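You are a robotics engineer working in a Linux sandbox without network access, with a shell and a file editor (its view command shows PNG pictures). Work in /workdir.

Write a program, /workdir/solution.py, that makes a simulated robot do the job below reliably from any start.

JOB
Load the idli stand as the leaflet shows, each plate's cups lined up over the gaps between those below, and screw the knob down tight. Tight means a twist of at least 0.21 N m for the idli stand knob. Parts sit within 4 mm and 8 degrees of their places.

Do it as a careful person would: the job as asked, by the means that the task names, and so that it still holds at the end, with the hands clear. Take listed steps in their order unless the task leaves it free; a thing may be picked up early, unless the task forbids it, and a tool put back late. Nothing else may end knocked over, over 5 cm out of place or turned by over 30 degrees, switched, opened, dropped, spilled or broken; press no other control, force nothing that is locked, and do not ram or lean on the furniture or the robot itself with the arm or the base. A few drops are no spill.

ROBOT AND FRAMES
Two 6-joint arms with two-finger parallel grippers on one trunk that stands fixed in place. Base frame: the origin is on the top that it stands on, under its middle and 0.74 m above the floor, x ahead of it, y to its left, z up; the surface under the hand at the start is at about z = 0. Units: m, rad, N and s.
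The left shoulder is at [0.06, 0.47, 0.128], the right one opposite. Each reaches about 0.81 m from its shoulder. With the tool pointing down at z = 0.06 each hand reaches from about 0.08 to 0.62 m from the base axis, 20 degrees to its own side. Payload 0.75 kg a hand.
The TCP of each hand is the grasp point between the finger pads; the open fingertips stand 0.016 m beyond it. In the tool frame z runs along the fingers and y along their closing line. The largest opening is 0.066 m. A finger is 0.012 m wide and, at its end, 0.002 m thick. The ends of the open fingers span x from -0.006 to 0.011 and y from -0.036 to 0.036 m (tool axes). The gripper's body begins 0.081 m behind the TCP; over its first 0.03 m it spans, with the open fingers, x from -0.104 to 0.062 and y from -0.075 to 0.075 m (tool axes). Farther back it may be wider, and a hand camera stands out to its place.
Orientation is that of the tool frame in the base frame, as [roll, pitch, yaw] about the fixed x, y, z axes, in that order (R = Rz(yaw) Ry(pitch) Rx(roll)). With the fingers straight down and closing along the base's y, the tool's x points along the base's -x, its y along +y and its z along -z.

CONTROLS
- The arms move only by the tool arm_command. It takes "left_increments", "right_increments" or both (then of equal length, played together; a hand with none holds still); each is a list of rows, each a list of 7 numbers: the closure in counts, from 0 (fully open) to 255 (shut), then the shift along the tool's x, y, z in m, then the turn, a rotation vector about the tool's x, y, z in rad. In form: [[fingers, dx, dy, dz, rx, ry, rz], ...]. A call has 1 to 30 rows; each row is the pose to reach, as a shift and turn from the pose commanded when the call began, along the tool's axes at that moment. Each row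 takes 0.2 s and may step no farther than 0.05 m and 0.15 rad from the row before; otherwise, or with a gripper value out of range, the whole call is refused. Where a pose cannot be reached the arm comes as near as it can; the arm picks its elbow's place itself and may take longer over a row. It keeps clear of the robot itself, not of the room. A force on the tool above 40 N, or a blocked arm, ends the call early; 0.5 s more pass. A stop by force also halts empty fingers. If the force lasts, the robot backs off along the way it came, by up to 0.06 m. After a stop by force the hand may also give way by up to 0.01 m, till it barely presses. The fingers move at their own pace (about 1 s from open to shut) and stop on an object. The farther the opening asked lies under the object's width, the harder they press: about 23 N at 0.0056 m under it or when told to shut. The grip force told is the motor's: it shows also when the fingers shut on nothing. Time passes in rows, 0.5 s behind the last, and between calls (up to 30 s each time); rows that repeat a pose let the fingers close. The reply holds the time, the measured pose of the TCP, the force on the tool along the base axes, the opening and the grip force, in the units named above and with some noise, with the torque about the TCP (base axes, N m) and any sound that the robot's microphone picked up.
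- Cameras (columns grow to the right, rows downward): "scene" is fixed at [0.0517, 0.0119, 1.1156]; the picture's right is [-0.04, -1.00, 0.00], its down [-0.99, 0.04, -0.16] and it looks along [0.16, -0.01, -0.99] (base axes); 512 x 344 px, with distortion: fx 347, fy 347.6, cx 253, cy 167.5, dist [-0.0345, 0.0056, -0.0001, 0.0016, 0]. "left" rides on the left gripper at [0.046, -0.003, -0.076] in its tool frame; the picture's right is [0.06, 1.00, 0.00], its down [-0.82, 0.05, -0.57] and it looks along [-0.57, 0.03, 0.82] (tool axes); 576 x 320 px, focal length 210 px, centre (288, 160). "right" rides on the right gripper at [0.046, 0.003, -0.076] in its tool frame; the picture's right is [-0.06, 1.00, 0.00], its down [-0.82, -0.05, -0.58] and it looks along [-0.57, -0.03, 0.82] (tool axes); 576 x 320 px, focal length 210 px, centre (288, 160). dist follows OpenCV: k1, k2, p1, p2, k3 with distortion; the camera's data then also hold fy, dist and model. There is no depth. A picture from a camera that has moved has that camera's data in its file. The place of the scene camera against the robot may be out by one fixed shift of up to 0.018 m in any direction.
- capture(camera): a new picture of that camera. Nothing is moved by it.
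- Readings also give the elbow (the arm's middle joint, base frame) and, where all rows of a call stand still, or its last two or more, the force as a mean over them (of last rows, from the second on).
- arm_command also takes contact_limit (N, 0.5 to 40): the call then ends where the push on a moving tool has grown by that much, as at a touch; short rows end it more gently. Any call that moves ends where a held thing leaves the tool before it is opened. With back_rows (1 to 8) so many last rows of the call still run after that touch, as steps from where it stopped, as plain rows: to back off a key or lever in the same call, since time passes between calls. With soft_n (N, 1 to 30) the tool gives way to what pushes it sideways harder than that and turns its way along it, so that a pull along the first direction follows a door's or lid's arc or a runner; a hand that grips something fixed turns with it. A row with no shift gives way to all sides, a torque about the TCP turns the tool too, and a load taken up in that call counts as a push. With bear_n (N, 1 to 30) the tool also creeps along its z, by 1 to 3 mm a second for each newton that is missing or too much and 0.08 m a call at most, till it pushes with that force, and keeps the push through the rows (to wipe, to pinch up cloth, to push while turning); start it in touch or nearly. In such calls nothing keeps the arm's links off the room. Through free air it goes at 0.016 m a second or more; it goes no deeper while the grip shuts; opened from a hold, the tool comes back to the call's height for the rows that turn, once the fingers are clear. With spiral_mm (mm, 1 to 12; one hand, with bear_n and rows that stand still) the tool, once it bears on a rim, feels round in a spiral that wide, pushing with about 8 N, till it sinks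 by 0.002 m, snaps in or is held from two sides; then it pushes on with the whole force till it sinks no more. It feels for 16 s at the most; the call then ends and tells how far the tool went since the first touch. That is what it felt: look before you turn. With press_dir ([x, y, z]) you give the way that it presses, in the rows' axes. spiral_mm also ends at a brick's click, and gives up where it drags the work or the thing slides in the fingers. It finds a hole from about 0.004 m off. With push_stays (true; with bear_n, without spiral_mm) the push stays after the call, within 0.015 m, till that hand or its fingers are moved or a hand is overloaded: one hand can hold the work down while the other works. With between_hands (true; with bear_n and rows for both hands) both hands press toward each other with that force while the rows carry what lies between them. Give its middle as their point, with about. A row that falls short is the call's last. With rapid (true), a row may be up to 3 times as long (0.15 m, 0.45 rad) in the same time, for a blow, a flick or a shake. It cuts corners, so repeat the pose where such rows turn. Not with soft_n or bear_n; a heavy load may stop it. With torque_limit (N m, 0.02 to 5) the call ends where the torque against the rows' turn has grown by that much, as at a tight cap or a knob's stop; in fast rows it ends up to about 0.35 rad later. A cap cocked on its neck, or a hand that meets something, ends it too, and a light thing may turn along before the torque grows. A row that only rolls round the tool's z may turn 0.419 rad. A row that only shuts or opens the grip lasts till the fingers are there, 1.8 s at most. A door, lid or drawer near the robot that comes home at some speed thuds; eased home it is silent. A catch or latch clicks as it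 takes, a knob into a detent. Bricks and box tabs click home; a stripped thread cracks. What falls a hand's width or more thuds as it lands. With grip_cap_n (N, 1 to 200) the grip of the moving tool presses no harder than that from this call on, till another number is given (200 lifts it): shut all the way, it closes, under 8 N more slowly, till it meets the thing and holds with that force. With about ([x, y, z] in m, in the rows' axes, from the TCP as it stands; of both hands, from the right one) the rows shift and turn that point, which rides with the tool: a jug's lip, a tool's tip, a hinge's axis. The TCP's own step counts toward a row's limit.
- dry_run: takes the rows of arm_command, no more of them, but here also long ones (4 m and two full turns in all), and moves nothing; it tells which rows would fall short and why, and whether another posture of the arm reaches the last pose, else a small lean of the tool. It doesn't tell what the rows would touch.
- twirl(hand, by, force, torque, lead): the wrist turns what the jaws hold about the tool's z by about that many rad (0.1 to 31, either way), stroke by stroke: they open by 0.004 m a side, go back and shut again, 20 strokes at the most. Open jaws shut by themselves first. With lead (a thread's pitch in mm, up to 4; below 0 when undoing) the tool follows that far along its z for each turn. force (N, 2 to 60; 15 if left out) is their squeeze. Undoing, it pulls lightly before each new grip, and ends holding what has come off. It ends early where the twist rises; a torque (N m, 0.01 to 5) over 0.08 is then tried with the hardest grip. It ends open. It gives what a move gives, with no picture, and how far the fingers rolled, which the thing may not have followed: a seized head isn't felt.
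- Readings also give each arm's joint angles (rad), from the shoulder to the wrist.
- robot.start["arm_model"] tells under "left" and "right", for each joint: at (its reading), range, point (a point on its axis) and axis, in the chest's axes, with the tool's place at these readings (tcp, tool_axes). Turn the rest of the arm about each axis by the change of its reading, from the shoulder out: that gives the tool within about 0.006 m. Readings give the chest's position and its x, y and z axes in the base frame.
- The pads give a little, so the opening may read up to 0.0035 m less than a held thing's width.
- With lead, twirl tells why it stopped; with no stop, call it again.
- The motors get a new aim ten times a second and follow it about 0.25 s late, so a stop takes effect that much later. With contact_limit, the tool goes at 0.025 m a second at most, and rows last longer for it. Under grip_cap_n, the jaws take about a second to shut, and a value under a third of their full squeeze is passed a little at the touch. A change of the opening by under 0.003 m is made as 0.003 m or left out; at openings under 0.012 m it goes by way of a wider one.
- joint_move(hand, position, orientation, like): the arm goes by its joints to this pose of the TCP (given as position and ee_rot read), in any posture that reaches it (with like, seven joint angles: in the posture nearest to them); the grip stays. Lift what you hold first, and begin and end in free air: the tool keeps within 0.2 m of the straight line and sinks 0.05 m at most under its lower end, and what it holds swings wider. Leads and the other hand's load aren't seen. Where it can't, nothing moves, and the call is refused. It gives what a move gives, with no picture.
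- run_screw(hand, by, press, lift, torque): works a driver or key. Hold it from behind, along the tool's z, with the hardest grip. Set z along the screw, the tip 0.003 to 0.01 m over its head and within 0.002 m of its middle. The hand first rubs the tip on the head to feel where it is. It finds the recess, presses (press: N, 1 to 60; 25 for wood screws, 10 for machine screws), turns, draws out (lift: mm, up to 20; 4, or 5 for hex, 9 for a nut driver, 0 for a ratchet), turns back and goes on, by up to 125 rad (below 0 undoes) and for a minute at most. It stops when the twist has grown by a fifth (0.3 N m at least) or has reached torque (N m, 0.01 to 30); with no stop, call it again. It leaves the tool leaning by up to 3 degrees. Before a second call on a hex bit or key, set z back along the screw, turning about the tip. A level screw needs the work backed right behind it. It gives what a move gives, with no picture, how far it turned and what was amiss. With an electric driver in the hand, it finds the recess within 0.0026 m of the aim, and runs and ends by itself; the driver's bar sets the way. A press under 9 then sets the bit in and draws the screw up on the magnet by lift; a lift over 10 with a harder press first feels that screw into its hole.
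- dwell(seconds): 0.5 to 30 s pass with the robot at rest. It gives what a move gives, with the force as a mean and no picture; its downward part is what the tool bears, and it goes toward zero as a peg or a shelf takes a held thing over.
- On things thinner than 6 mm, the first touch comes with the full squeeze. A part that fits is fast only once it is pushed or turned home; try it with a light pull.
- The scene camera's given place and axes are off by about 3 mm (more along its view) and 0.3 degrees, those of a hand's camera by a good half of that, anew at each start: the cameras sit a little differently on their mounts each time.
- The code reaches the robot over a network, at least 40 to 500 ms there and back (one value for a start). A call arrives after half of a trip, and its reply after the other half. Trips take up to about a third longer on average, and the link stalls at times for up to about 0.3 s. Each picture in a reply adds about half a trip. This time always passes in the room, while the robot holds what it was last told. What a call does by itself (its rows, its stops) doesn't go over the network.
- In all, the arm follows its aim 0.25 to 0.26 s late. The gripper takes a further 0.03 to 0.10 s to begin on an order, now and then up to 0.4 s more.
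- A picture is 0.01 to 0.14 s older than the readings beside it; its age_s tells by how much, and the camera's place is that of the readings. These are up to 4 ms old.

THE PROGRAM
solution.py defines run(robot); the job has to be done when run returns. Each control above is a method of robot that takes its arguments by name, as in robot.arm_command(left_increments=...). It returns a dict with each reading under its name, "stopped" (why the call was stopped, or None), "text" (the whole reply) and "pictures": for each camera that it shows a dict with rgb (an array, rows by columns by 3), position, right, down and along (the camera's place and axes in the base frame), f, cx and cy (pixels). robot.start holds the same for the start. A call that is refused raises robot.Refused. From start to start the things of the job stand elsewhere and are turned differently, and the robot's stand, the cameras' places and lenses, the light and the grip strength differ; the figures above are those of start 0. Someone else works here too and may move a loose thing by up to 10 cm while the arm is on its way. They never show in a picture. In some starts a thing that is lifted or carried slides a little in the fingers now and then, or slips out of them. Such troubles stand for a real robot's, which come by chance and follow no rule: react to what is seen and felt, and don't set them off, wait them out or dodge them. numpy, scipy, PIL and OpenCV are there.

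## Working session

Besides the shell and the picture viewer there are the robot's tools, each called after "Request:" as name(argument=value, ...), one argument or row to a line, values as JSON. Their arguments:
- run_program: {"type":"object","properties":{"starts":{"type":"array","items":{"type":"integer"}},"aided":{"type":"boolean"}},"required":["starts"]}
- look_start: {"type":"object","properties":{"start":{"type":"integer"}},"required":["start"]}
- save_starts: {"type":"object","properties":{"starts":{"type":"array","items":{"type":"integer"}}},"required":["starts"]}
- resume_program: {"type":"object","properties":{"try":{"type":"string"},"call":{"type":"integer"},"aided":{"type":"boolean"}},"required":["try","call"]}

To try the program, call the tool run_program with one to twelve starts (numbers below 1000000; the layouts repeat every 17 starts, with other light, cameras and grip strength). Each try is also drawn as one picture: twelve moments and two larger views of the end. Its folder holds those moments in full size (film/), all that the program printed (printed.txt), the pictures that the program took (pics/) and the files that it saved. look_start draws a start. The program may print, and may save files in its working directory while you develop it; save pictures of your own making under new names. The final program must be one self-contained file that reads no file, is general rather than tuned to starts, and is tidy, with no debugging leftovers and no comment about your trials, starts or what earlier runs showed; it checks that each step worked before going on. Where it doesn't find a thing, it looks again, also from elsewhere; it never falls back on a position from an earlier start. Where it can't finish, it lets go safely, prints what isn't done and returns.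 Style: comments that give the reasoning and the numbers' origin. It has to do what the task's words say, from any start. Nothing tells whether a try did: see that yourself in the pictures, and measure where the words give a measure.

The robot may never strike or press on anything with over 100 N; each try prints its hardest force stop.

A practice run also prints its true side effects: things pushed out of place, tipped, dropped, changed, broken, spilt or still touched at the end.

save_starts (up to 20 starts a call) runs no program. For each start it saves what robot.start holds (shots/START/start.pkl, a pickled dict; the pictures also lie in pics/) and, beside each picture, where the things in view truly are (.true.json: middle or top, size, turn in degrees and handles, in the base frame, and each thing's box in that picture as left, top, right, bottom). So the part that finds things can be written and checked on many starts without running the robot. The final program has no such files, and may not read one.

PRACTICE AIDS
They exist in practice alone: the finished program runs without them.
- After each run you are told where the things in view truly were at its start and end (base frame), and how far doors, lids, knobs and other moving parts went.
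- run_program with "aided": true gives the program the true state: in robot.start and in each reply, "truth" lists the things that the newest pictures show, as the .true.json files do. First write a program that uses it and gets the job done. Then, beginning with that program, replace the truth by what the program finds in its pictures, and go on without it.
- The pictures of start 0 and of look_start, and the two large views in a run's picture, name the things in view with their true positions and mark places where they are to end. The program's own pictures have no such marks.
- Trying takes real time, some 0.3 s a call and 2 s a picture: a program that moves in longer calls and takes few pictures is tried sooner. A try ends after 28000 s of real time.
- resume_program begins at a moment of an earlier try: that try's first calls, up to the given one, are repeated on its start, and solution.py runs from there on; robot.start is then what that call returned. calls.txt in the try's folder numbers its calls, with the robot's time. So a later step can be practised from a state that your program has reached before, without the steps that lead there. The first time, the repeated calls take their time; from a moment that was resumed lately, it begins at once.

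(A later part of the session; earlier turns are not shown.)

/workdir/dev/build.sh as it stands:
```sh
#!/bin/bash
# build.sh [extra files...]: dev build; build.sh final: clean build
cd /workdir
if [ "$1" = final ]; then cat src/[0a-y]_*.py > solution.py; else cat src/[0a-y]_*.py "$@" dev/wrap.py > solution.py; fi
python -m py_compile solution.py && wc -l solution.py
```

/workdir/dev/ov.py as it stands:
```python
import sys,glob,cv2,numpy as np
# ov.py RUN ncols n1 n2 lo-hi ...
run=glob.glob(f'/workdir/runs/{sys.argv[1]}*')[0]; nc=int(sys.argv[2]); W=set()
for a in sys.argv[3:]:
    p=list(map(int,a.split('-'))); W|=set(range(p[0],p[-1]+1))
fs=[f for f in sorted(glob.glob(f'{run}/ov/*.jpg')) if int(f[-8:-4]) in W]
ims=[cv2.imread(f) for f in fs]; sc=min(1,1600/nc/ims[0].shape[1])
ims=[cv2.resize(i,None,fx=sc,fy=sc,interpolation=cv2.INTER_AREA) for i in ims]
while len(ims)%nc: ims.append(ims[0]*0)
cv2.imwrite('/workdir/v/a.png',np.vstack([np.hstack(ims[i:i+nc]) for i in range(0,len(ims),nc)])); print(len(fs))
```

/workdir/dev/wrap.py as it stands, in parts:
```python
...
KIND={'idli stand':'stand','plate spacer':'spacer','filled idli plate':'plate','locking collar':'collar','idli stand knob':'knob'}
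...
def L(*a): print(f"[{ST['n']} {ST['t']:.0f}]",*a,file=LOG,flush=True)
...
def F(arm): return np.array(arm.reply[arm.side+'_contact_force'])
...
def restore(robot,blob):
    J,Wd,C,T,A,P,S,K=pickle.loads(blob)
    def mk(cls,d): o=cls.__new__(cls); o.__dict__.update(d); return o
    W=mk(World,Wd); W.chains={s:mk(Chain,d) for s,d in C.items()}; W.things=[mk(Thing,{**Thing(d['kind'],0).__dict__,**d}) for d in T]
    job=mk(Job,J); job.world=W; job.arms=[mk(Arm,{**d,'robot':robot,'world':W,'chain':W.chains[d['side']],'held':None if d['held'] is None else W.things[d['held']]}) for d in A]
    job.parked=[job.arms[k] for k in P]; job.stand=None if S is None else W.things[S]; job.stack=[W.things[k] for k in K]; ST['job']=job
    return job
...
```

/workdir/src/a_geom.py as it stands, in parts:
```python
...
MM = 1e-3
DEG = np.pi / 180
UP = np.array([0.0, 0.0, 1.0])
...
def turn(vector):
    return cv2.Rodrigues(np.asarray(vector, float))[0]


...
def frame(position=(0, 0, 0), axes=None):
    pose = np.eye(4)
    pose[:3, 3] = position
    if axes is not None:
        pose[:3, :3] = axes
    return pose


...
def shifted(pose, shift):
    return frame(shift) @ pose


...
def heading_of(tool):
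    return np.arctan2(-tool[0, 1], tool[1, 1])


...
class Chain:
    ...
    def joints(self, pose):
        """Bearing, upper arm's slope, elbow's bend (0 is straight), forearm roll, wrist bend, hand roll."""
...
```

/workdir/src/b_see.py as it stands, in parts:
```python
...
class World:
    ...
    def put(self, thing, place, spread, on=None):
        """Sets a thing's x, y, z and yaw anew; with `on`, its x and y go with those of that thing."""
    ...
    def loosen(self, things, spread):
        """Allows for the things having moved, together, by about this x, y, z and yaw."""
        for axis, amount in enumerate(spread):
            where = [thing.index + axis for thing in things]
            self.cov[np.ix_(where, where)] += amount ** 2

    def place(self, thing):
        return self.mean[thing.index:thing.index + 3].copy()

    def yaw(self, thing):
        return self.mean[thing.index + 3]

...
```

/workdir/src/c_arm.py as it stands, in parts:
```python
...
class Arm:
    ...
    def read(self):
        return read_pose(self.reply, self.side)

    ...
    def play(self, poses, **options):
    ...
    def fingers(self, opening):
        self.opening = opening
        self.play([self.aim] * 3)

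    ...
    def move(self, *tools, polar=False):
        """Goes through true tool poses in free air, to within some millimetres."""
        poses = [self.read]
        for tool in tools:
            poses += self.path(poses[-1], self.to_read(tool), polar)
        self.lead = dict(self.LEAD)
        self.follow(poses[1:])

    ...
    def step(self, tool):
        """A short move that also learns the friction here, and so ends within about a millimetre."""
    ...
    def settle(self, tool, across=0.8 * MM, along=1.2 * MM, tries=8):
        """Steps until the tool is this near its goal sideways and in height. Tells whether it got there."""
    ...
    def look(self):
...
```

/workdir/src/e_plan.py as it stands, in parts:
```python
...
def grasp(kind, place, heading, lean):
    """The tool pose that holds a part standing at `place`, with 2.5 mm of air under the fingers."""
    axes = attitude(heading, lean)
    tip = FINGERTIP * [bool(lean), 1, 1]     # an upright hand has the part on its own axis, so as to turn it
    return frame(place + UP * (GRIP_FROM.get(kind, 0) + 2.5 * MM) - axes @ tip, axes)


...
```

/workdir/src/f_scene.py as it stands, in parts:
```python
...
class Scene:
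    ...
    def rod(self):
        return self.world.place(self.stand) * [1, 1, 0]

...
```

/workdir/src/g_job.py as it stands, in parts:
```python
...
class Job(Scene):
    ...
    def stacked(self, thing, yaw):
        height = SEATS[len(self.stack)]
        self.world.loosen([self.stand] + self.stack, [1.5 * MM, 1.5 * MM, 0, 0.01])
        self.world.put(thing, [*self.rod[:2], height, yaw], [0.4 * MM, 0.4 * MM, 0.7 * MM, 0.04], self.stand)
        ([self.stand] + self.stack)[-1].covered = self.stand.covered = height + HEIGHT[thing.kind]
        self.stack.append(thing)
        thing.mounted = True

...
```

```bash
cd /workdir && tail -48 runs/015_start5/trace.txt | cut -c1-230
```

```text
[467 714]  grip collar d [ 0.04  0.16 -0.27] [-0.72 -0.25  0.  ] support 0.80 n 66 in tool [ 8.21 -0.89 18.68] axis [-0.54  0.01 -0.84] w 26.6 tilt 0.9 <collar [0.247, 0.031] z0.146 y123.0 t0>
[468 716]   step l z 162.7 miss [ 0.2  -0.36 -1.21] [0.01 0.24 0.28] F [ 3.9 -1.1  6.5] w 26.6 <collar [0.247, 0.031] z0.143 y123.0 t1>
[469 717]   step l z 160.7 miss [ 0.46  0.05 -0.49] [ 0.32 -0.12  0.4 ] F [0.6 2.  4.5] w 26.6 <collar [0.248, 0.032] z0.141 y123.0 t1>
[470 719]  fingers l 0.042 w 42.6 f 0.1
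[471 720]  move l [245.13  38.11 184.97] miss [ 0.19  0.21 -2.07] q [-1.17  0.24  1.58  0.02  0.74  0.02] 
[472 722]  fingers l 0.066 w 65.9 f 0.1
[473 722]  look l dtool [0.   0.   0.01] seen st62 pl*77 co*78 missed 
[474 724]  move l [245.03  38.42 225.  ] miss [-0.83  0.84 -0.73] q [-1.18  0.21  1.47  0.02  0.87  0.02] 
[475 726]  move l [213.07 112.95 224.27] miss [-0.79  1.05  2.48] q [-1.18 -0.06  1.76  0.03  0.84  0.01] 
[476 726]  look l dtool [-0.    0.01 -0.01] seen pl*91 missed 
[476 726] STATE plate* [245.6  33.8  81.4] 89.1 | plate* [244.8  34.1  49.2] 44.0 | plate* [245.   34.   17.2] 89.4 | plate* [245.7  34.  113.3] 44.5 | stand [245.6  34.2   0.1] 89.8 | knob [ 89.1 210.8   0. ] 67.4 | collar* [245.
[476 726] TRUTH stand [0.247, 0.031] 0.0 y87.0 t0 | spacer [0.247, 0.031] 0.044 y21.0 t0 | plate [0.247, 0.031] 0.049 y44.0 t0 | spacer [0.247, 0.031] 0.012 y29.0 t0 | plate [0.247, 0.031] 0.017 y89.0 t0 | spacer [0.247, 0.031] 0.
[476 726] TAKE 9 left knob [ 89.07 210.8    0.04] heading -83 lean 0 merit 1.00
[477 730]  move l [ 89.07 210.8  197.  ] miss [-1.69  0.27  2.43] q [-1.47 -0.13  1.81 -0.01  1.42  0.01] 
[478 732]  move l [ 89.07 210.8   63.54] miss [-1.89 -2.51  2.71] q [-1.47  0.05  2.12 -0.01  0.95  0.01] 
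[479 732]  look l dtool [-0.01  0.02  0.03] seen kn48 missed 
[480 734]   step l z 40.5 miss [-2.3  -1.26  1.23] [-0.55  0.11 -0.07] F [-1.2 -1.4  8. ] w 46.1 
[481 735]   step l z 40.5 miss [-1.22 -0.26 -0.08] [-0.43  0.13 -0.07] F [-2.   1.4  5.6] w 46.1 
[482 736]   step l z 30.5 miss [-0.82 -0.6   0.24] [-0.25  0.04  0.08] F [-1.5 -1.1  6.8] w 46.1 
[483 736]  look l dtool [ 0.01 -0.01 -0.03] seen kn62 missed 
[484 738]   step l z 24.5 miss [ 0.33 -1.13  0.05] [-0.36  0.04  0.3 ] F [-1.8 -1.5  7.8] w 46.1 
[485 739]   step l z 21.0 miss [ 0.09 -0.34 -0.17] [-0.13  0.08  0.06] F [ 1.7 -1.2  7.7] w 46.1 
[486 740]   step l z 18.5 miss [-0.53  0.25 -0.19] [-0.01  0.09 -0.06] F [ 1.1 -2.   6.4] w 46.1 
[487 742]  fingers l 0.000 w 29.8 f 23.8
[488 743]   step l z 29.9 miss [-0.54 -1.76  3.6 ] [-0.81 -0.05 -0.03] F [ 1.5 -3.4 -9.2] w 29.8 <knob [0.091, 0.206] z0.015 y-8.0 t1>
[489 745]  move l [ 88.54 211.22  49.87] miss [-1.03 -0.68  2.18] q [-1.46  0.07  2.15 -0.01  0.89  0.01] <knob [0.09, 0.208] z0.034 y-8.0 t1>
[490 745]  look l dtool [0. 0. 0.] seen  missed 
[490 745]  grip knob d [ 0.58  1.55 -1.19] [-0.35  0.1   0.  ] support 0.69 n 36 in tool [ 0.73 -0.55 19.01] axis [ 0.01 -0.01 -1.  ] w 29.8 tilt 0.8 <knob [0.09, 0.208] z0.034 y-8.0 t1>
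[491 748]  move l [ 87.51 210.54 197.  ] miss [-2.63  1.12  2.82] q [-1.47 -0.14  1.82 -0.02  1.42  0.01] <knob [0.087, 0.209] z0.181 y-9.0 t1>
[491 748] THREAD 9
[492 751]  move l [191.68 129.11 197.  ] miss [-0.69  0.28  0.08] q [-1.2   0.23  1.45 -0.02  1.45 -0.12] <knob [0.193, 0.126] z0.179 y14.0 t0>
[493 751]  look l dtool [ 0.    0.   -0.06] seen pl*90 co*77 missed 
[493 751]  grip knob d [ 0.09  0.28 -0.42] [-0.09  0.09  0.  ] support 0.69 n 35 in tool [ 0.92 -0.74 19.37] axis [ 0.01 -0.01 -1.  ] w 29.8 tilt 0.2 <knob [0.193, 0.126] z0.179 y14.0 t0>
[494 751]  watch r dtool [ 0.01 -0.07  0.06] seen pl*81(2.0) missed 
[495 754]  move l [246.79  33.68 197.36] miss [-3.25  0.51 -1.72] q [-1.17  0.61  0.9  -0.02  1.61 -0.09] <knob [0.245, 0.031] z0.177 y14.0 t0>
[496 755]   step l z 195.4 miss [-2.56 -0.39 -1.22] [-0.01  0.18 -0.26] F [-8.6 17.  -8.1] w 29.8 <knob [0.245, 0.03] z0.176 y14.0 t1>
[497 755]  look l dtool [ 0.03 -0.01  0.05] seen pl*79 co*76 missed 
[497 755]  grip knob d [-0.33 -0.23  0.04] [ 0.02 -0.03  0.  ] support 0.54 n 35 in tool [ 0.53 -0.71 19.31] axis [ 0.01 -0.01 -1.  ] w 29.8 tilt 0.2 <knob [0.245, 0.03] z0.176 y14.0 t1>
[498 756]   step l z 190.3 miss [-1.57 -1.22 -1.63] [-0.    0.12 -0.16] F [ 0.3 -4.   6.3] w 29.8 <knob [0.246, 0.029] z0.17 y14.0 t0>
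[499 758]   step l z 186.3 miss [-0.18 -0.95 -2.84] [-0.05  0.09 -0.  ] F [  7.1 -18.7   4.9] w 29.8 <knob [0.248, 0.03] z0.165 y14.0 t0>
[500 758]  look l dtool [0.01 0.01 0.02] seen pl*79 co*81 missed 
[500 758]  grip knob d [ 0.1   0.25 -0.08] [-0.08  0.05 -0.  ] support 0.77 n 35 in tool [ 0.75 -0.88 19.41] axis [ 0.01 -0.01 -1.  ] w 29.8 tilt 0.1 <knob [0.248, 0.03] z0.165 y14.0 t0>
[501 759]   step l z 184.4 miss [-0.26 -0.51 -0.83] [-0.15 -0.02  0.11] F [  6.3 -15.9   3.5] w 29.8 <knob [0.248, 0.03] z0.165 y14.0 t0>
[502 760]   step l z 181.4 miss [0.03 0.18 0.37] [-0.11  0.27  0.1 ] F [ 3.3 -9.4 -0.5] w 29.8 <knob [0.248, 0.031] z0.163 y14.0 t1>
[503 762]   step l z 179.4 miss [-0.47 -0.44  0.26] [-0.16  0.25 -0.13] F [  8.5 -19.    6.2] w 29.8 <knob [0.247, 0.03] z0.161 y14.0 t1>
[504 763]   step l z 177.4 miss [-0.96 -0.45  1.36] [-0.16  0.24 -0.13] F [  8.5 -17.1   6.2] w 29.8 <knob [0.247, 0.03] z0.16 y14.0 t1>
[504 763] SCREW
[504 763] END real 436 cpu 21
```

```bash
cd /workdir && ls dev runs/013_start16 runs/014_start16; cut -c1-260 runs/014_start16/trace.txt | head -60; cut -c1-300 runs/013_start16/trace.txt | head -40
```

```text
dev:
base0.py
build.sh
ed.py
fingers.py
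fit0.py
jt.py
jt2.py
kp.py
lib.py
mast.py
mast2.py
mont.py
ov.py
plan.py
sheet.py
show.py
sol_012.py
src_012
t1.py
t10.py
t11.py
t12.py
t13.py
t14.py
t2.py
t3.py
t4.py
t5.py
t6.py
t7.py
t8.py
t9.py
tr.py
wrap.py
x1.py

runs/013_start16:
calls.txt
film
film.png
pics
printed.txt
solution.py

runs/014_start16:
calls.txt
film
film.png
pics
printed.txt
solution.py
trace.txt
wind 779.2 [0.3232, -0.0102, 0.1803] [-1.4, -4.8, -9.0] [0.41, -0.18, 0.0] 0.0311 -2.435 None plate 0.113 y-144.0 | collar 0.14 y17.0 | knob 0.165 y-157.0 []
down 780.4 [0.3232, -0.0103, 0.1807] [10.8, 18.5, 3.9] [-0.19, 0.25, -0.04] 0.0311 -2.435 None plate 0.113 y-144.0 | collar 0.14 y17.0 | knob 0.166 y-157.0 []
down 781.5 [0.3231, -0.0104, 0.178] [17.4, 29.7, 9.8] [-0.35, 0.28, -0.05] 0.0311 -2.435 None plate 0.113 y-144.0 | collar 0.14 y17.0 | knob 0.163 y-157.0 []
down 782.7 [0.3232, -0.0103, 0.1758] [17.0, 30.8, 8.8] [-0.37, 0.25, -0.02] 0.0311 -2.435 None plate 0.113 y-144.0 | collar 0.14 y17.0 | knob 0.161 y-157.0 []
down 783.9 [0.3232, -0.0101, 0.1749] [15.9, 29.9, 7.8] [-0.38, 0.27, -0.04] 0.0311 -2.435 None plate 0.113 y-144.0 | collar 0.14 y17.0 | knob 0.16 y-157.0 []
down 785.1 [0.3234, -0.01, 0.174] [16.0, 30.2, 9.1] [-0.36, 0.27, -0.04] 0.0311 -2.435 None plate 0.113 y-144.0 | collar 0.14 y17.0 | knob 0.159 y-157.0 []
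fwd 787.5 [0.3226, -0.0122, 0.1713] [2.0, 4.0, 1.1] [-0.25, -0.07, -0.1] 0.0311 -0.216 stopped in row 10 (right hand): the force on the tool passed its limit at 40 N (the readings are from after the stop); the commanded pose is now the measured one plate 0.113
dwell 789.1 [0.3226, -0.0122, 0.1713] [2.3, 4.2, 2.2] [-0.18, -0.09, -0.11] 0.0311 -0.218 None plate 0.113 y-148.0 | collar 0.14 y12.0 | knob 0.156 y77.0 ['stops so far: 1, the hardest at 40 N']
open 790.5 [0.3224, -0.0124, 0.1836] [-14.4, -25.4, -11.1] [0.39, -0.23, 0.01] 0.0661 -0.218 None plate 0.113 y-148.0 | collar 0.14 y12.0 | knob 0.156 y77.0 ['stops so far: 1, the hardest at 40 N']
up 791.7 [0.3193, -0.0121, 0.2153] [-3.6, -7.1, -1.5] [0.44, -0.12, -0.01] 0.0661 -0.223 None plate 0.113 y-148.0 | collar 0.14 y12.0 | knob 0.156 y77.0 ['stops so far: 1, the hardest at 40 N']cut: runs/013_start16/trace.txt: No such file or directory
```

```bash
cd /workdir && ls -la runs/015_start5/*.pkl && cat > dev/x2.py <<'EOF'

def run(robot):
    job=restore(robot,open('/workdir/runs/015_start5/state_0504_screw.pkl','rb').read())
    arm=[a for a in job.arms if a.held][0]; s=arm.side
    def rep(tag):
        r=arm.reply
        T=[t for t in ST['truth'] if np.hypot(t['centre'][0]-.247,t['centre'][1]-.031)<.02 and (t['foot_top_z'][0]>.1 or t['name']=='idli stand') and t['name']!='plate spacer']
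        L(tag,(arm.tool[:3,3]*1e3).round(1),F(arm),r[s+'_ft_torque'],'w',r[s+'_width'],'q5',r[s+'_joint angles'][-1],'aim %.3f'%arm.chain.joints(arm.aim)[5],(r['stopped'] or '')[:90],' | '.join(f"{KIND[t['name']]} {t['centre'][:2]} z{t['foot_top_z'][0]} y{t['yaw']} t{t['tilt']}" for t in T))
    def roll(angle,drop=0,pace=.14,**o):
        n=int(abs(angle)/pace)+1
        try: arm.play([arm.aim@frame(UP*drop*k/n,turn(UP*angle*k/n)) for k in range(1,n+1)]+[arm.aim@frame(UP*drop,turn(UP*angle))]*2,**o); return True
        except Mishap: return False
    rep('start')
    for k in range(3):
        roll(-.77,0.5*MM); rep('back')
    for st in range(4):
        for k in range(6):
            ok=roll(.8,0.2*MM,torque_limit=0.15); rep('fwd')
            if not ok: return
        tool=arm.tool
        arm.fingers(0.046); rep('open')
        roll(-2.4,0,.4); roll(-2.4,0,.4); rep('rolled')
        job.look(arm)
        arm.fingers(0); rep('shut')
EOF
dev/build.sh dev/x2.py
```

```text
-rw-r--r-- 1 agent agent 34626233 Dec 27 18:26 runs/015_start5/rec.pkl
-rw-r--r-- 1 agent agent  1999055 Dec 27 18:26 runs/015_start5/state_0476_advance.pkl
-rw-r--r-- 1 agent agent  1999200 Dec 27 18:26 runs/015_start5/state_0504_screw.pkl
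1437 solution.py
```

Request:
resume_program(
  try="runs/015_start5",
  call=504,
  aided=true,
)

```text
start 5: the program ran to its end; ended at 855 s after 47 calls; force stops 0; side effects: id knob is still touched; picture: runs/016_start5/film.png
truly, at the start (base frame, m): idli stand middle [0.248, 0.034, 0.081], turned -93.0 degrees; plate spacer middle [0.37, 0.045, 0.009], turned -161.0 degrees; filled idli plate middle [0.358, 0.27, 0.014], turned -98.0 degrees; plate spacer middle [0.144, 0.05, 0.009], turned -139.0 degrees; filled idli plate middle [0.34, -0.154, 0.014], turned -104.0 degrees; plate spacer middle [0.405, 0.12, 0.009], turned -44.0 degrees; filled idli plate middle [0.189, 0.308, 0.014], turned -95.0 degrees; plate spacer middle [0.109, -0.25, 0.009], turned 115.0 degrees; filled idli plate middle [0.234, -0.321, 0.014], turned -93.0 degrees; locking collar middle [0.122, 0.156, 0.005], turned -118.0 degrees; idli stand knob middle [0.141, -0.018, 0.013], turned -73.0 degrees; idli stand leaflet middle [0.568, 0.015, 0.133], turned -89.0 degrees
truly, at the end (base frame, m): idli stand middle [0.246, 0.031, 0.081], turned -95.0 degrees; filled idli plate middle [0.245, 0.031, 0.063], turned -48.0 degrees; filled idli plate middle [0.245, 0.031, 0.031], turned -2.0 degrees; filled idli plate middle [0.246, 0.03, 0.095], turned 177.0 degrees; filled idli plate middle [0.246, 0.031, 0.126], turned -138.0 degrees; locking collar middle [0.246, 0.032, 0.144], turned 122.0 degrees; idli stand knob middle [0.246, 0.031, 0.166], turned 132.0 degrees; idli stand leaflet middle [0.568, 0.015, 0.133], turned -89.0 degrees
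calls 47 t 855.1 level 9
```

```bash
cd /workdir; ls runs | tail -3; cut -c1-290 runs/016_start5/trace.txt | sed 's/plate \[[^]]*\]/pl/; s/collar \[[^]]*\]/co/; s/stand \[[^]]*\]/st/'
```

```text
015_start7
015_start9
016_start5
[0 0] start [245.8  33.5 178.8] [  8.5 -17.1   6.2] [0.37, 0.26, 0.02] w 0.0298 q5 0.082 aim -0.080  
[1 765] back [246.4  34.1 177.4] [  8.1 -16.1   5.7] [0.41, 0.19, -0.05] w 0.0298 q5 0.848 aim -0.850  st z0.0 y-93.0 t0 | pl z0.113 y-136.0 t0 | co z0.14 y123.0 t0 | knob [0.247, 0.031] z0.159 y58.0 t1
[2 767] back [246.5  34.2 177.3] [  8.3 -16.1   4.5] [0.34, 0.23, -0.06] w 0.0298 q5 1.616 aim -1.620  st z0.0 y-93.0 t0 | pl z0.113 y-136.0 t0 | co z0.14 y123.0 t0 | knob [0.247, 0.031] z0.159 y102.0 t1
[3 770] back [246.5  34.4 177. ] [  6.1 -10.8   2.4] [0.19, -0.05, -0.01] w 0.0298 q5 2.388 aim -2.390  st z0.0 y-93.0 t0 | pl z0.113 y-136.0 t0 | co z0.14 y123.0 t0 | knob [0.248, 0.031] z0.158 y146.0 t1
[4 772] fwd [245.9  34.6 176.9] [  7.8 -14.5   4.3] [0.41, 0.12, -0.05] w 0.0298 q5 1.597 aim -1.590  st z0.0 y-93.0 t0 | pl z0.113 y-136.0 t0 | co z0.14 y123.0 t0 | knob [0.247, 0.031] z0.158 y100.0 t1
[5 774] fwd [245.7  34.7 177.2] [ 3.  -2.6 -1. ] [0.28, 0.07, 0.03] w 0.0298 q5 0.796 aim -0.790  st z0.0 y-93.0 t0 | pl z0.113 y-136.0 t0 | co z0.14 y123.0 t0 | knob [0.247, 0.031] z0.159 y54.0 t0
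[6 776] fwd [245.6  34.3 177.4] [  7.4 -13.5   5. ] [0.4, 0.19, 0.02] w 0.0298 q5 -0.005 aim 0.010  st z0.0 y-93.0 t0 | pl z0.113 y-136.0 t0 | co z0.14 y123.0 t0 | knob [0.247, 0.031] z0.159 y8.0 t0
[7 779] fwd [245.4  34.8 177.8] [ 2.9 -5.3 -0.9] [0.09, 0.18, 0.0] w 0.0298 q5 -0.803 aim 0.810  st z0.0 y-93.0 t0 | pl z0.113 y-136.0 t0 | co z0.14 y123.0 t0 | knob [0.247, 0.031] z0.16 y-37.0 t0
[8 781] fwd [245.5  34.6 177.9] [ 0.5  0.4 -3.8] [-0.35, -0.16, 0.06] w 0.0298 q5 -1.606 aim 1.610  st z0.0 y-93.0 t0 | pl z0.113 y-136.0 t0 | co z0.14 y123.0 t0 | knob [0.247, 0.031] z0.159 y-84.0 t1
[9 783] fwd [245.6  34.6 178.1] [  5.2 -10.6   3.9] [0.45, 0.06, -0.01] w 0.0298 q5 -2.4 aim 2.410  st z0.0 y-93.0 t0 | pl z0.113 y-136.0 t0 | co z0.14 y123.0 t0 | knob [0.247, 0.031] z0.16 y-129.0 t1
[10 784]  fingers l 0.046 w 45.8 f 0.1
[10 784] open [245.1  34.  176.5] [ 2.  -2.6 -1.9] [0.02, -0.11, 0.04] w 0.0458 q5 -2.405 aim 2.410  st z0.0 y-93.0 t0 | pl z0.113 y-136.0 t0 | co z0.14 y123.0 t0 | knob [0.247, 0.031] z0.156 y-132.0 t0
[12 789] rolled [244.3  34.5 179.1] [ 2.9 -5.   1.6] [0.26, 0.19, -0.03] w 0.0458 q5 2.386 aim -2.390  st z0.0 y-93.0 t0 | pl z0.113 y-136.0 t0 | co z0.14 y123.0 t0 | knob [0.247, 0.031] z0.156 y-132.0 t0
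[13 789]  look l dtool [-0.01  0.03 -0.04] seen pl*78 missed 
[14 791]  fingers l 0.000 w 29.4 f 23.9
[14 791] shut [245.5  34.4 179.2] [-0.7  2.8  0.3] [-0.17, -0.18, -0.02] w 0.0294 q5 2.386 aim -2.390  st z0.0 y-93.0 t0 | pl z0.113 y-136.0 t0 | co z0.14 y123.0 t0 | knob [0.247, 0.032] z0.156 y-131.0 t0
[15 793] fwd [245.3  34.5 178.9] [ 3.3 -6.6  1.9] [0.29, 0.26, 0.09] w 0.0294 q5 1.6 aim -1.590  st z0.0 y-93.0 t0 | pl z0.113 y-136.0 t0 | co z0.14 y123.0 t0 | knob [0.247, 0.031] z0.156 y-176.0 t0
[16 796] fwd [244.9  35.  178.8] [ 4.  -7.8  3.1] [0.39, 0.21, 0.09] w 0.0294 q5 0.801 aim -0.790  st z0.0 y-93.0 t0 | pl z0.113 y-136.0 t0 | co z0.14 y123.0 t0 | knob [0.247, 0.031] z0.156 y138.0 t0
[17 798] fwd [245.6  35.7 178.7] [  7.1 -13.5   9.4] [0.64, 0.1, 0.01] w 0.0294 q5 -0.003 aim 0.010  st z0.0 y-93.0 t0 | pl z0.113 y-136.0 t0 | co z0.14 y123.0 t0 | knob [0.247, 0.031] z0.156 y92.0 t0
[18 800] fwd [246.2  35.8 178.5] [-2.   6.  -0.2] [0.08, 0.1, 0.06] w 0.0294 q5 -0.806 aim 0.810  st z0.0 y-93.0 t0 | pl z0.113 y-136.0 t0 | co z0.14 y123.0 t0 | knob [0.247, 0.031] z0.156 y46.0 t0
[19 802] fwd [246.4  35.4 178.4] [-4.   8.2 -1.5] [0.2, -0.06, 0.04] w 0.0294 q5 -1.6 aim 1.610  st z0.0 y-93.0 t0 | pl z0.113 y-136.0 t0 | co z0.14 y123.0 t0 | knob [0.247, 0.031] z0.155 y1.0 t0
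[20 804] fwd [245.2  34.6 178.2] [ 3.4 -7.2  2.8] [0.6, 0.14, 0.06] w 0.0294 q5 -2.403 aim 2.410  st z0.0 y-95.0 t0 | pl z0.113 y-137.0 t0 | co z0.14 y122.0 t0 | knob [0.246, 0.031] z0.155 y-45.0 t0
[21 806]  fingers l 0.046 w 46.4 f 0.0
[21 806] open [245.1  34.5 178.2] [ 3.8 -6.5  2.6] [0.34, 0.13, 0.03] w 0.0464 q5 -2.407 aim 2.410  st z0.0 y-95.0 t0 | pl z0.113 y-137.0 t0 | co z0.14 y122.0 t0 | knob [0.246, 0.031] z0.155 y-45.0 t0
[23 810] rolled [244.5  34.4 178.3] [-0.1  1.6 -1.7] [-0.03, 0.04, -0.03] w 0.0464 q5 2.386 aim -2.390  st z0.0 y-95.0 t0 | pl z0.113 y-137.0 t0 | co z0.14 y122.0 t0 | knob [0.246, 0.031] z0.155 y-45.0 t0
[24 810]  look l dtool [ 0.13  0.08 -0.01] seen pl*38 missed 
[25 812]  fingers l 0.000 w 29.4 f 23.8
[25 812] shut [244.2  34.2 178.5] [  4.1 -10.7   4.9] [0.39, 0.19, 0.0] w 0.0294 q5 2.391 aim -2.390  st z0.0 y-95.0 t0 | pl z0.113 y-137.0 t0 | co z0.14 y122.0 t0 | knob [0.246, 0.031] z0.155 y-44.0 t0
[26 814] fwd [243.9  34.7 178.3] [ 2.8 -7.6  4.4] [0.44, 0.22, 0.07] w 0.0294 q5 1.597 aim -1.590  st z0.0 y-95.0 t0 | pl z0.113 y-137.0 t0 | co z0.14 y122.0 t0 | knob [0.246, 0.031] z0.155 y-89.0 t0
[27 817] fwd [244.3  35.3 177.8] [  5.9 -15.4   8.4] [0.6, 0.25, 0.06] w 0.0294 q5 0.796 aim -0.790  st z0.0 y-95.0 t0 | pl z0.113 y-137.0 t0 | co z0.14 y122.0 t0 | knob [0.246, 0.031] z0.155 y-135.0 t0
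[28 819] fwd [244.7  35.5 177.7] [ 0.1 -0.5  1. ] [0.2, -0.07, 0.09] w 0.0294 q5 -0.005 aim 0.010  st z0.0 y-95.0 t0 | pl z0.113 y-137.0 t0 | co z0.14 y122.0 t0 | knob [0.246, 0.031] z0.155 y179.0 t0
[29 821] fwd [244.9  35.2 177.6] [-3.3  9.9 -1.9] [-0.14, -0.03, 0.05] w 0.0294 q5 -0.805 aim 0.810  st z0.0 y-95.0 t0 | pl z0.113 y-137.0 t0 | co z0.14 y122.0 t0 | knob [0.246, 0.031] z0.155 y134.0 t0
[30 824] fwd [245.2  34.9 177.5] [ 3.4 -6.4  3.5] [0.47, 0.29, 0.04] w 0.0294 q5 -1.606 aim 1.610  st z0.0 y-95.0 t0 | pl z0.113 y-137.0 t0 | co z0.14 y122.0 t0 | knob [0.246, 0.031] z0.154 y88.0 t0
[31 826] fwd [244.9  34.8 177.6] [-2.   3.2 -0.3] [0.14, -0.15, 0.05] w 0.0294 q5 -2.407 aim 2.410  st z0.0 y-95.0 t0 | pl z0.113 y-137.0 t0 | co z0.14 y122.0 t0 | knob [0.246, 0.031] z0.154 y43.0 t0
[32 827]  fingers l 0.046 w 46.4 f 0.1
[32 827] open [244.9  34.7 177.7] [ 1.4 -2.3  0.8] [0.21, 0.09, -0.02] w 0.0464 q5 -2.407 aim 2.410  st z0.0 y-95.0 t0 | pl z0.113 y-137.0 t0 | co z0.14 y122.0 t0 | knob [0.246, 0.031] z0.154 y43.0 t0
[34 832] rolled [244.6  34.2 177.4] [  4.9 -11.7   5.5] [0.35, 0.26, 0.0] w 0.0464 q5 2.384 aim -2.390  st z0.0 y-95.0 t0 | pl z0.113 y-137.0 t0 | co z0.14 y122.0 t0 | knob [0.246, 0.031] z0.154 y43.0 t0
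[35 832]  look l dtool [ 0.06  0.06 -0.04] seen pl*43 missed 
[36 834]  fingers l 0.000 w 29.8 f 24.4
[36 834] shut [244.3  34.2 177.3] [ 3.8 -8.9  3.4] [0.36, 0.01, 0.03] w 0.0298 q5 2.389 aim -2.390  st z0.0 y-95.0 t0 | pl z0.113 y-137.0 t0 | co z0.14 y122.0 t0 | knob [0.246, 0.031] z0.154 y43.0 t0
[37 836] fwd [243.9  34.7 177.3] [  7.1 -16.3   9.1] [0.52, 0.38, 0.06] w 0.0298 q5 1.595 aim -1.590  st z0.0 y-95.0 t0 | pl z0.113 y-137.0 t0 | co z0.14 y122.0 t0 | knob [0.246, 0.031] z0.154 y-2.0 t0
[38 838] fwd [243.7  35.6 177.3] [ 0.  -1.3  0.3] [0.28, 0.12, 0.08] w 0.0294 q5 0.798 aim -0.790  st z0.0 y-95.0 t0 | pl z0.113 y-137.0 t0 | co z0.14 y122.0 t0 | knob [0.246, 0.031] z0.154 y-46.0 t0
[39 841] fwd [244.3  35.9 176.9] [ 0.8  1.7 -0.7] [0.22, 0.15, 0.06] w 0.0294 q5 0.0 aim 0.010  st z0.0 y-95.0 t0 | pl z0.113 y-137.0 t0 | co z0.14 y122.0 t0 | knob [0.246, 0.031] z0.154 y-92.0 t0
[40 843] fwd [245.2  35.6 176.8] [-5.2 11.1 -2.5] [-0.26, -0.15, 0.03] w 0.0294 q5 -0.805 aim 0.810  st z0.0 y-95.0 t0 | pl z0.113 y-137.0 t0 | co z0.14 y122.0 t0 | knob [0.246, 0.031] z0.154 y-137.0 t0
[41 845] fwd [245.5  35.1 176.7] [ 0.6 -2.5 -1.4] [0.33, 0.03, 0.03] w 0.0294 q5 -1.607 aim 1.610  st z0.0 y-95.0 t0 | pl z0.113 y-137.0 t0 | co z0.14 y122.0 t0 | knob [0.246, 0.031] z0.154 y177.0 t0
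[42 847] fwd [245.3  34.3 176.7] [ 3.8 -7.3  2.6] [0.62, 0.04, 0.04] w 0.0294 q5 -2.403 aim 2.410  st z0.0 y-95.0 t0 | pl z0.113 y-138.0 t0 | co z0.14 y122.0 t0 | knob [0.246, 0.031] z0.153 y132.0 t0
[43 849]  fingers l 0.046 w 46.4 f 0.1
[43 849] open [245.2  34.  176.5] [  5.3 -11.1   5.5] [0.36, 0.17, 0.01] w 0.0464 q5 -2.407 aim 2.410  st z0.0 y-95.0 t0 | pl z0.113 y-138.0 t0 | co z0.14 y122.0 t0 | knob [0.246, 0.031] z0.153 y132.0 t0
[45 853] rolled [243.9  34.6 176.8] [ 0.5 -0.2 -1.3] [0.09, -0.04, 0.0] w 0.0464 q5 2.382 aim -2.390  st z0.0 y-95.0 t0 | pl z0.113 y-138.0 t0 | co z0.14 y122.0 t0 | knob [0.246, 0.031] z0.153 y132.0 t0
[46 853]  look l dtool [ 0.05  0.05 -0.03] seen pl*41 missed 
[47 855]  fingers l 0.000 w 30.1 f 24.0
[47 855] shut [244.3  34.6 176.8] [ 0.5 -1.1  0.4] [0.17, 0.02, 0.06] w 0.0301 q5 2.388 aim -2.390  st z0.0 y-95.0 t0 | pl z0.113 y-138.0 t0 | co z0.14 y122.0 t0 | knob [0.246, 0.031] z0.153 y132.0 t0
[47 855] END real 100 cpu 1
```

```bash
cd /workdir && python dev/ov.py 016_start5 2 13 24 35 46
```

```text
4
```

View /workdir/v/a.png

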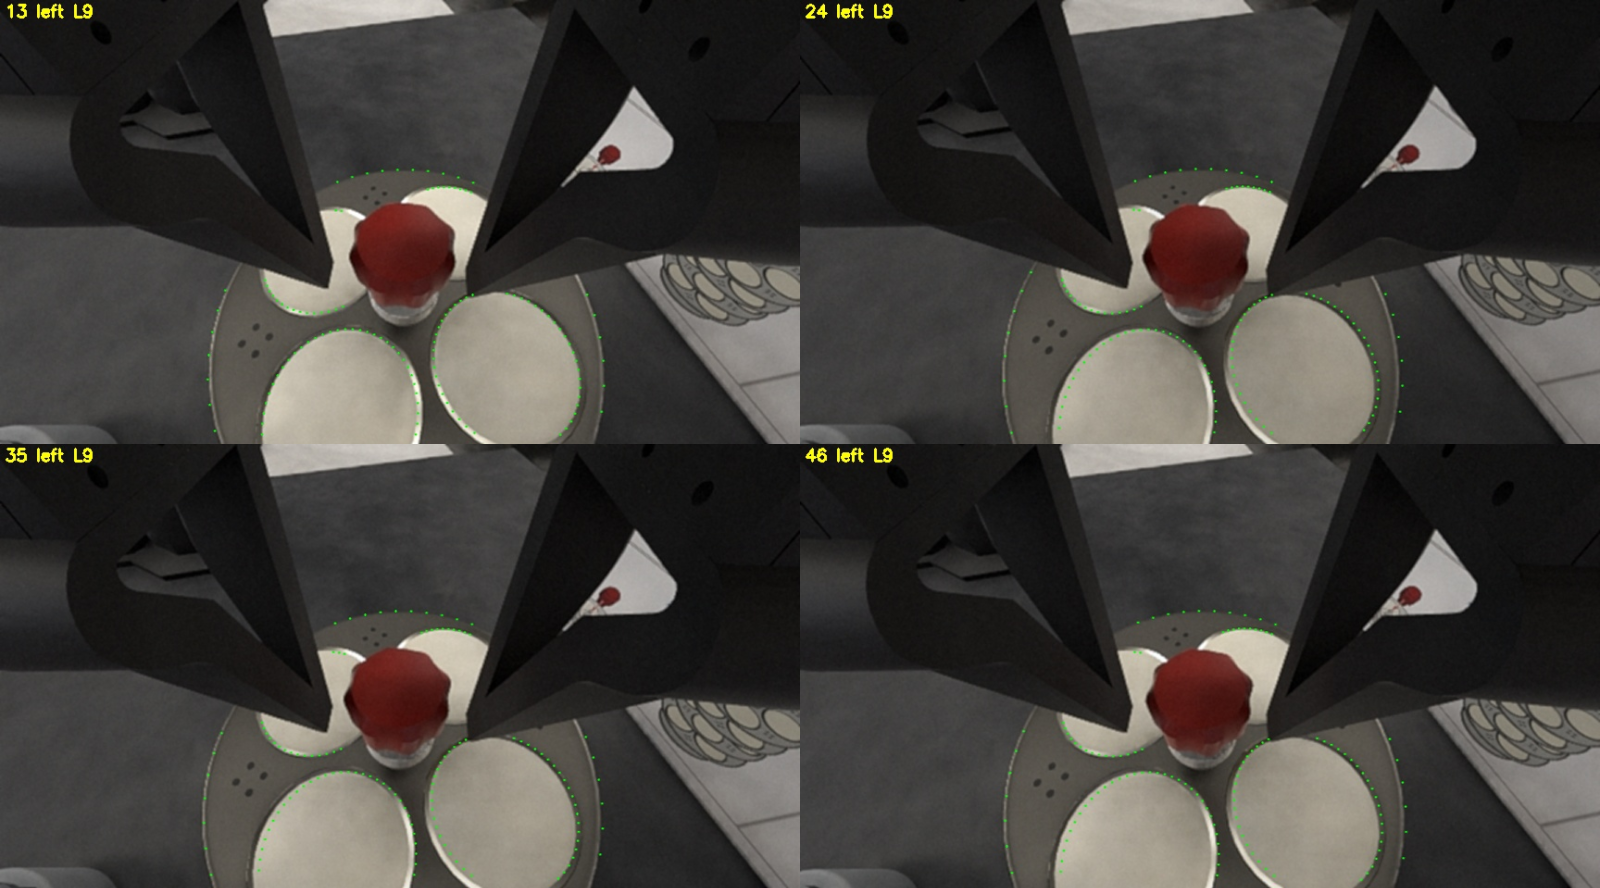

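```bash
cd /workdir && cat > dev/x2.py <<'EOF'

def run(robot):
    job=restore(robot,open('/workdir/runs/015_start5/state_0504_screw.pkl','rb').read())
    arm=[a for a in job.arms if a.held][0]; s=arm.side; W=job.world; knob=arm.held
    def rep(tag):
        r=arm.reply
        T=[t for t in ST['truth'] if np.hypot(t['centre'][0]-.247,t['centre'][1]-.031)<.02 and (t['foot_top_z'][0]>.1 or t['name']=='idli stand') and t['name']!='plate spacer']
        L(tag,(arm.tool[:3,3]*1e3).round(1),F(arm),r[s+'_ft_torque'][2],'w',r[s+'_width'],'q5',r[s+'_joint angles'][-1],'aim %.3f'%arm.chain.joints(arm.aim)[5],' | '.join(f"{KIND[t['name']][:2]} {t['centre'][:2] if t['name']=='idli stand' else t['foot_top_z'][0]} y{t['yaw']} t{t['tilt']}" for t in T))
    def roll(angle,drop=0,pace=.14,**o):
        n=int(abs(angle)/pace)+1
        try: arm.play([arm.aim@frame(UP*drop*k/n,turn(UP*angle*k/n)) for k in range(1,n+1)]+[arm.aim@frame(UP*drop,turn(UP*angle))]*2,**o); return True
        except Mishap: return False
    rep('start')
    arm.step(shifted(arm.tool,-UP*2*MM)); arm.step(shifted(arm.tool,-UP*2*MM))
    arm.held=None; job.stacked(knob,0); W.put(knob,[*job.rod[:2],.156,0],[.3*MM,.3*MM,2*MM,0],job.stand)
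    for st in range(12):
        arm.fingers(0.05); rep('open')
        W.loosen([job.stand]+job.stack,[1.5*MM,1.5*MM,0,.03]); W.loosen([knob],[0,0,1*MM,0])
        job.look(arm)
        a=-2.4-arm.chain.joints(arm.aim)[5]
        roll(a/2,0,.4); roll(a/2,0,.4); rep('rolled')
        job.look(arm); L('KNOB',W.place(knob)*1e3,'rod',job.rod*1e3,'yaw',W.yaw(job.marker)/DEG)
        tool=grasp('knob',job.rod+UP*W.place(knob)[2],heading_of(arm.tool),0)
        arm.step(shifted(tool,UP*2.5*MM)); arm.settle(tool,.6*MM,tries=4)
        arm.fingers(0); rep('shut')
        for k in range(2):
            ok=roll(2.4,0.8*MM,torque_limit=0.15); rep('fwd')
            if not ok: break
        if not ok: break
    for k in range(14):
        roll(0.01); rep('fine')
    arm.fingers(0.05); rep('open')
    W.loosen([job.stand]+job.stack,[1.5*MM,1.5*MM,0,.1]); W.loosen([knob],[0,0,1*MM,0])
    job.look(arm); L('KNOB',W.place(knob)*1e3,'rod',job.rod*1e3,'yaw',W.yaw(job.marker)/DEG)
    arm.move(shifted(arm.tool,UP*.03))
EOF
dev/build.sh dev/x2.py
```

```text
1448 solution.py
```

Request:
resume_program(
  try="runs/015_start5",
  call=504,
  aided=true,
)

```text
start 5: the program ran to its end; ended at 971 s after 115 calls; force stops 0; side effects: none; picture: runs/017_start5/film.png
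truly, at the start (base frame, m): idli stand middle [0.248, 0.034, 0.081], turned -93.0 degrees; plate spacer middle [0.37, 0.045, 0.009], turned -161.0 degrees; filled idli plate middle [0.358, 0.27, 0.014], turned -98.0 degrees; plate spacer middle [0.144, 0.05, 0.009], turned -139.0 degrees; filled idli plate middle [0.34, -0.154, 0.014], turned -104.0 degrees; plate spacer middle [0.405, 0.12, 0.009], turned -44.0 degrees; filled idli plate middle [0.189, 0.308, 0.014], turned -95.0 degrees; plate spacer middle [0.109, -0.25, 0.009], turned 115.0 degrees; filled idli plate middle [0.234, -0.321, 0.014], turned -93.0 degrees; locking collar middle [0.122, 0.156, 0.005], turned -118.0 degrees; idli stand knob middle [0.141, -0.018, 0.013], turned -73.0 degrees; idli stand leaflet middle [0.568, 0.015, 0.133], turned -89.0 degrees
truly, at the end (base frame, m): idli stand middle [0.248, 0.031, 0.081], turned -103.0 degrees; filled idli plate middle [0.247, 0.03, 0.062], turned -58.0 degrees; filled idli plate middle [0.247, 0.03, 0.03], turned -11.0 degrees; filled idli plate middle [0.248, 0.03, 0.094], turned 167.0 degrees; filled idli plate middle [0.249, 0.031, 0.126], turned -149.0 degrees; locking collar middle [0.247, 0.031, 0.144], turned -34.0 degrees; idli stand knob middle [0.248, 0.031, 0.162], turned 29.0 degrees; idli stand leaflet middle [0.568, 0.015, 0.133], turned -89.0 degrees
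calls 115 t 970.5 level 10
```

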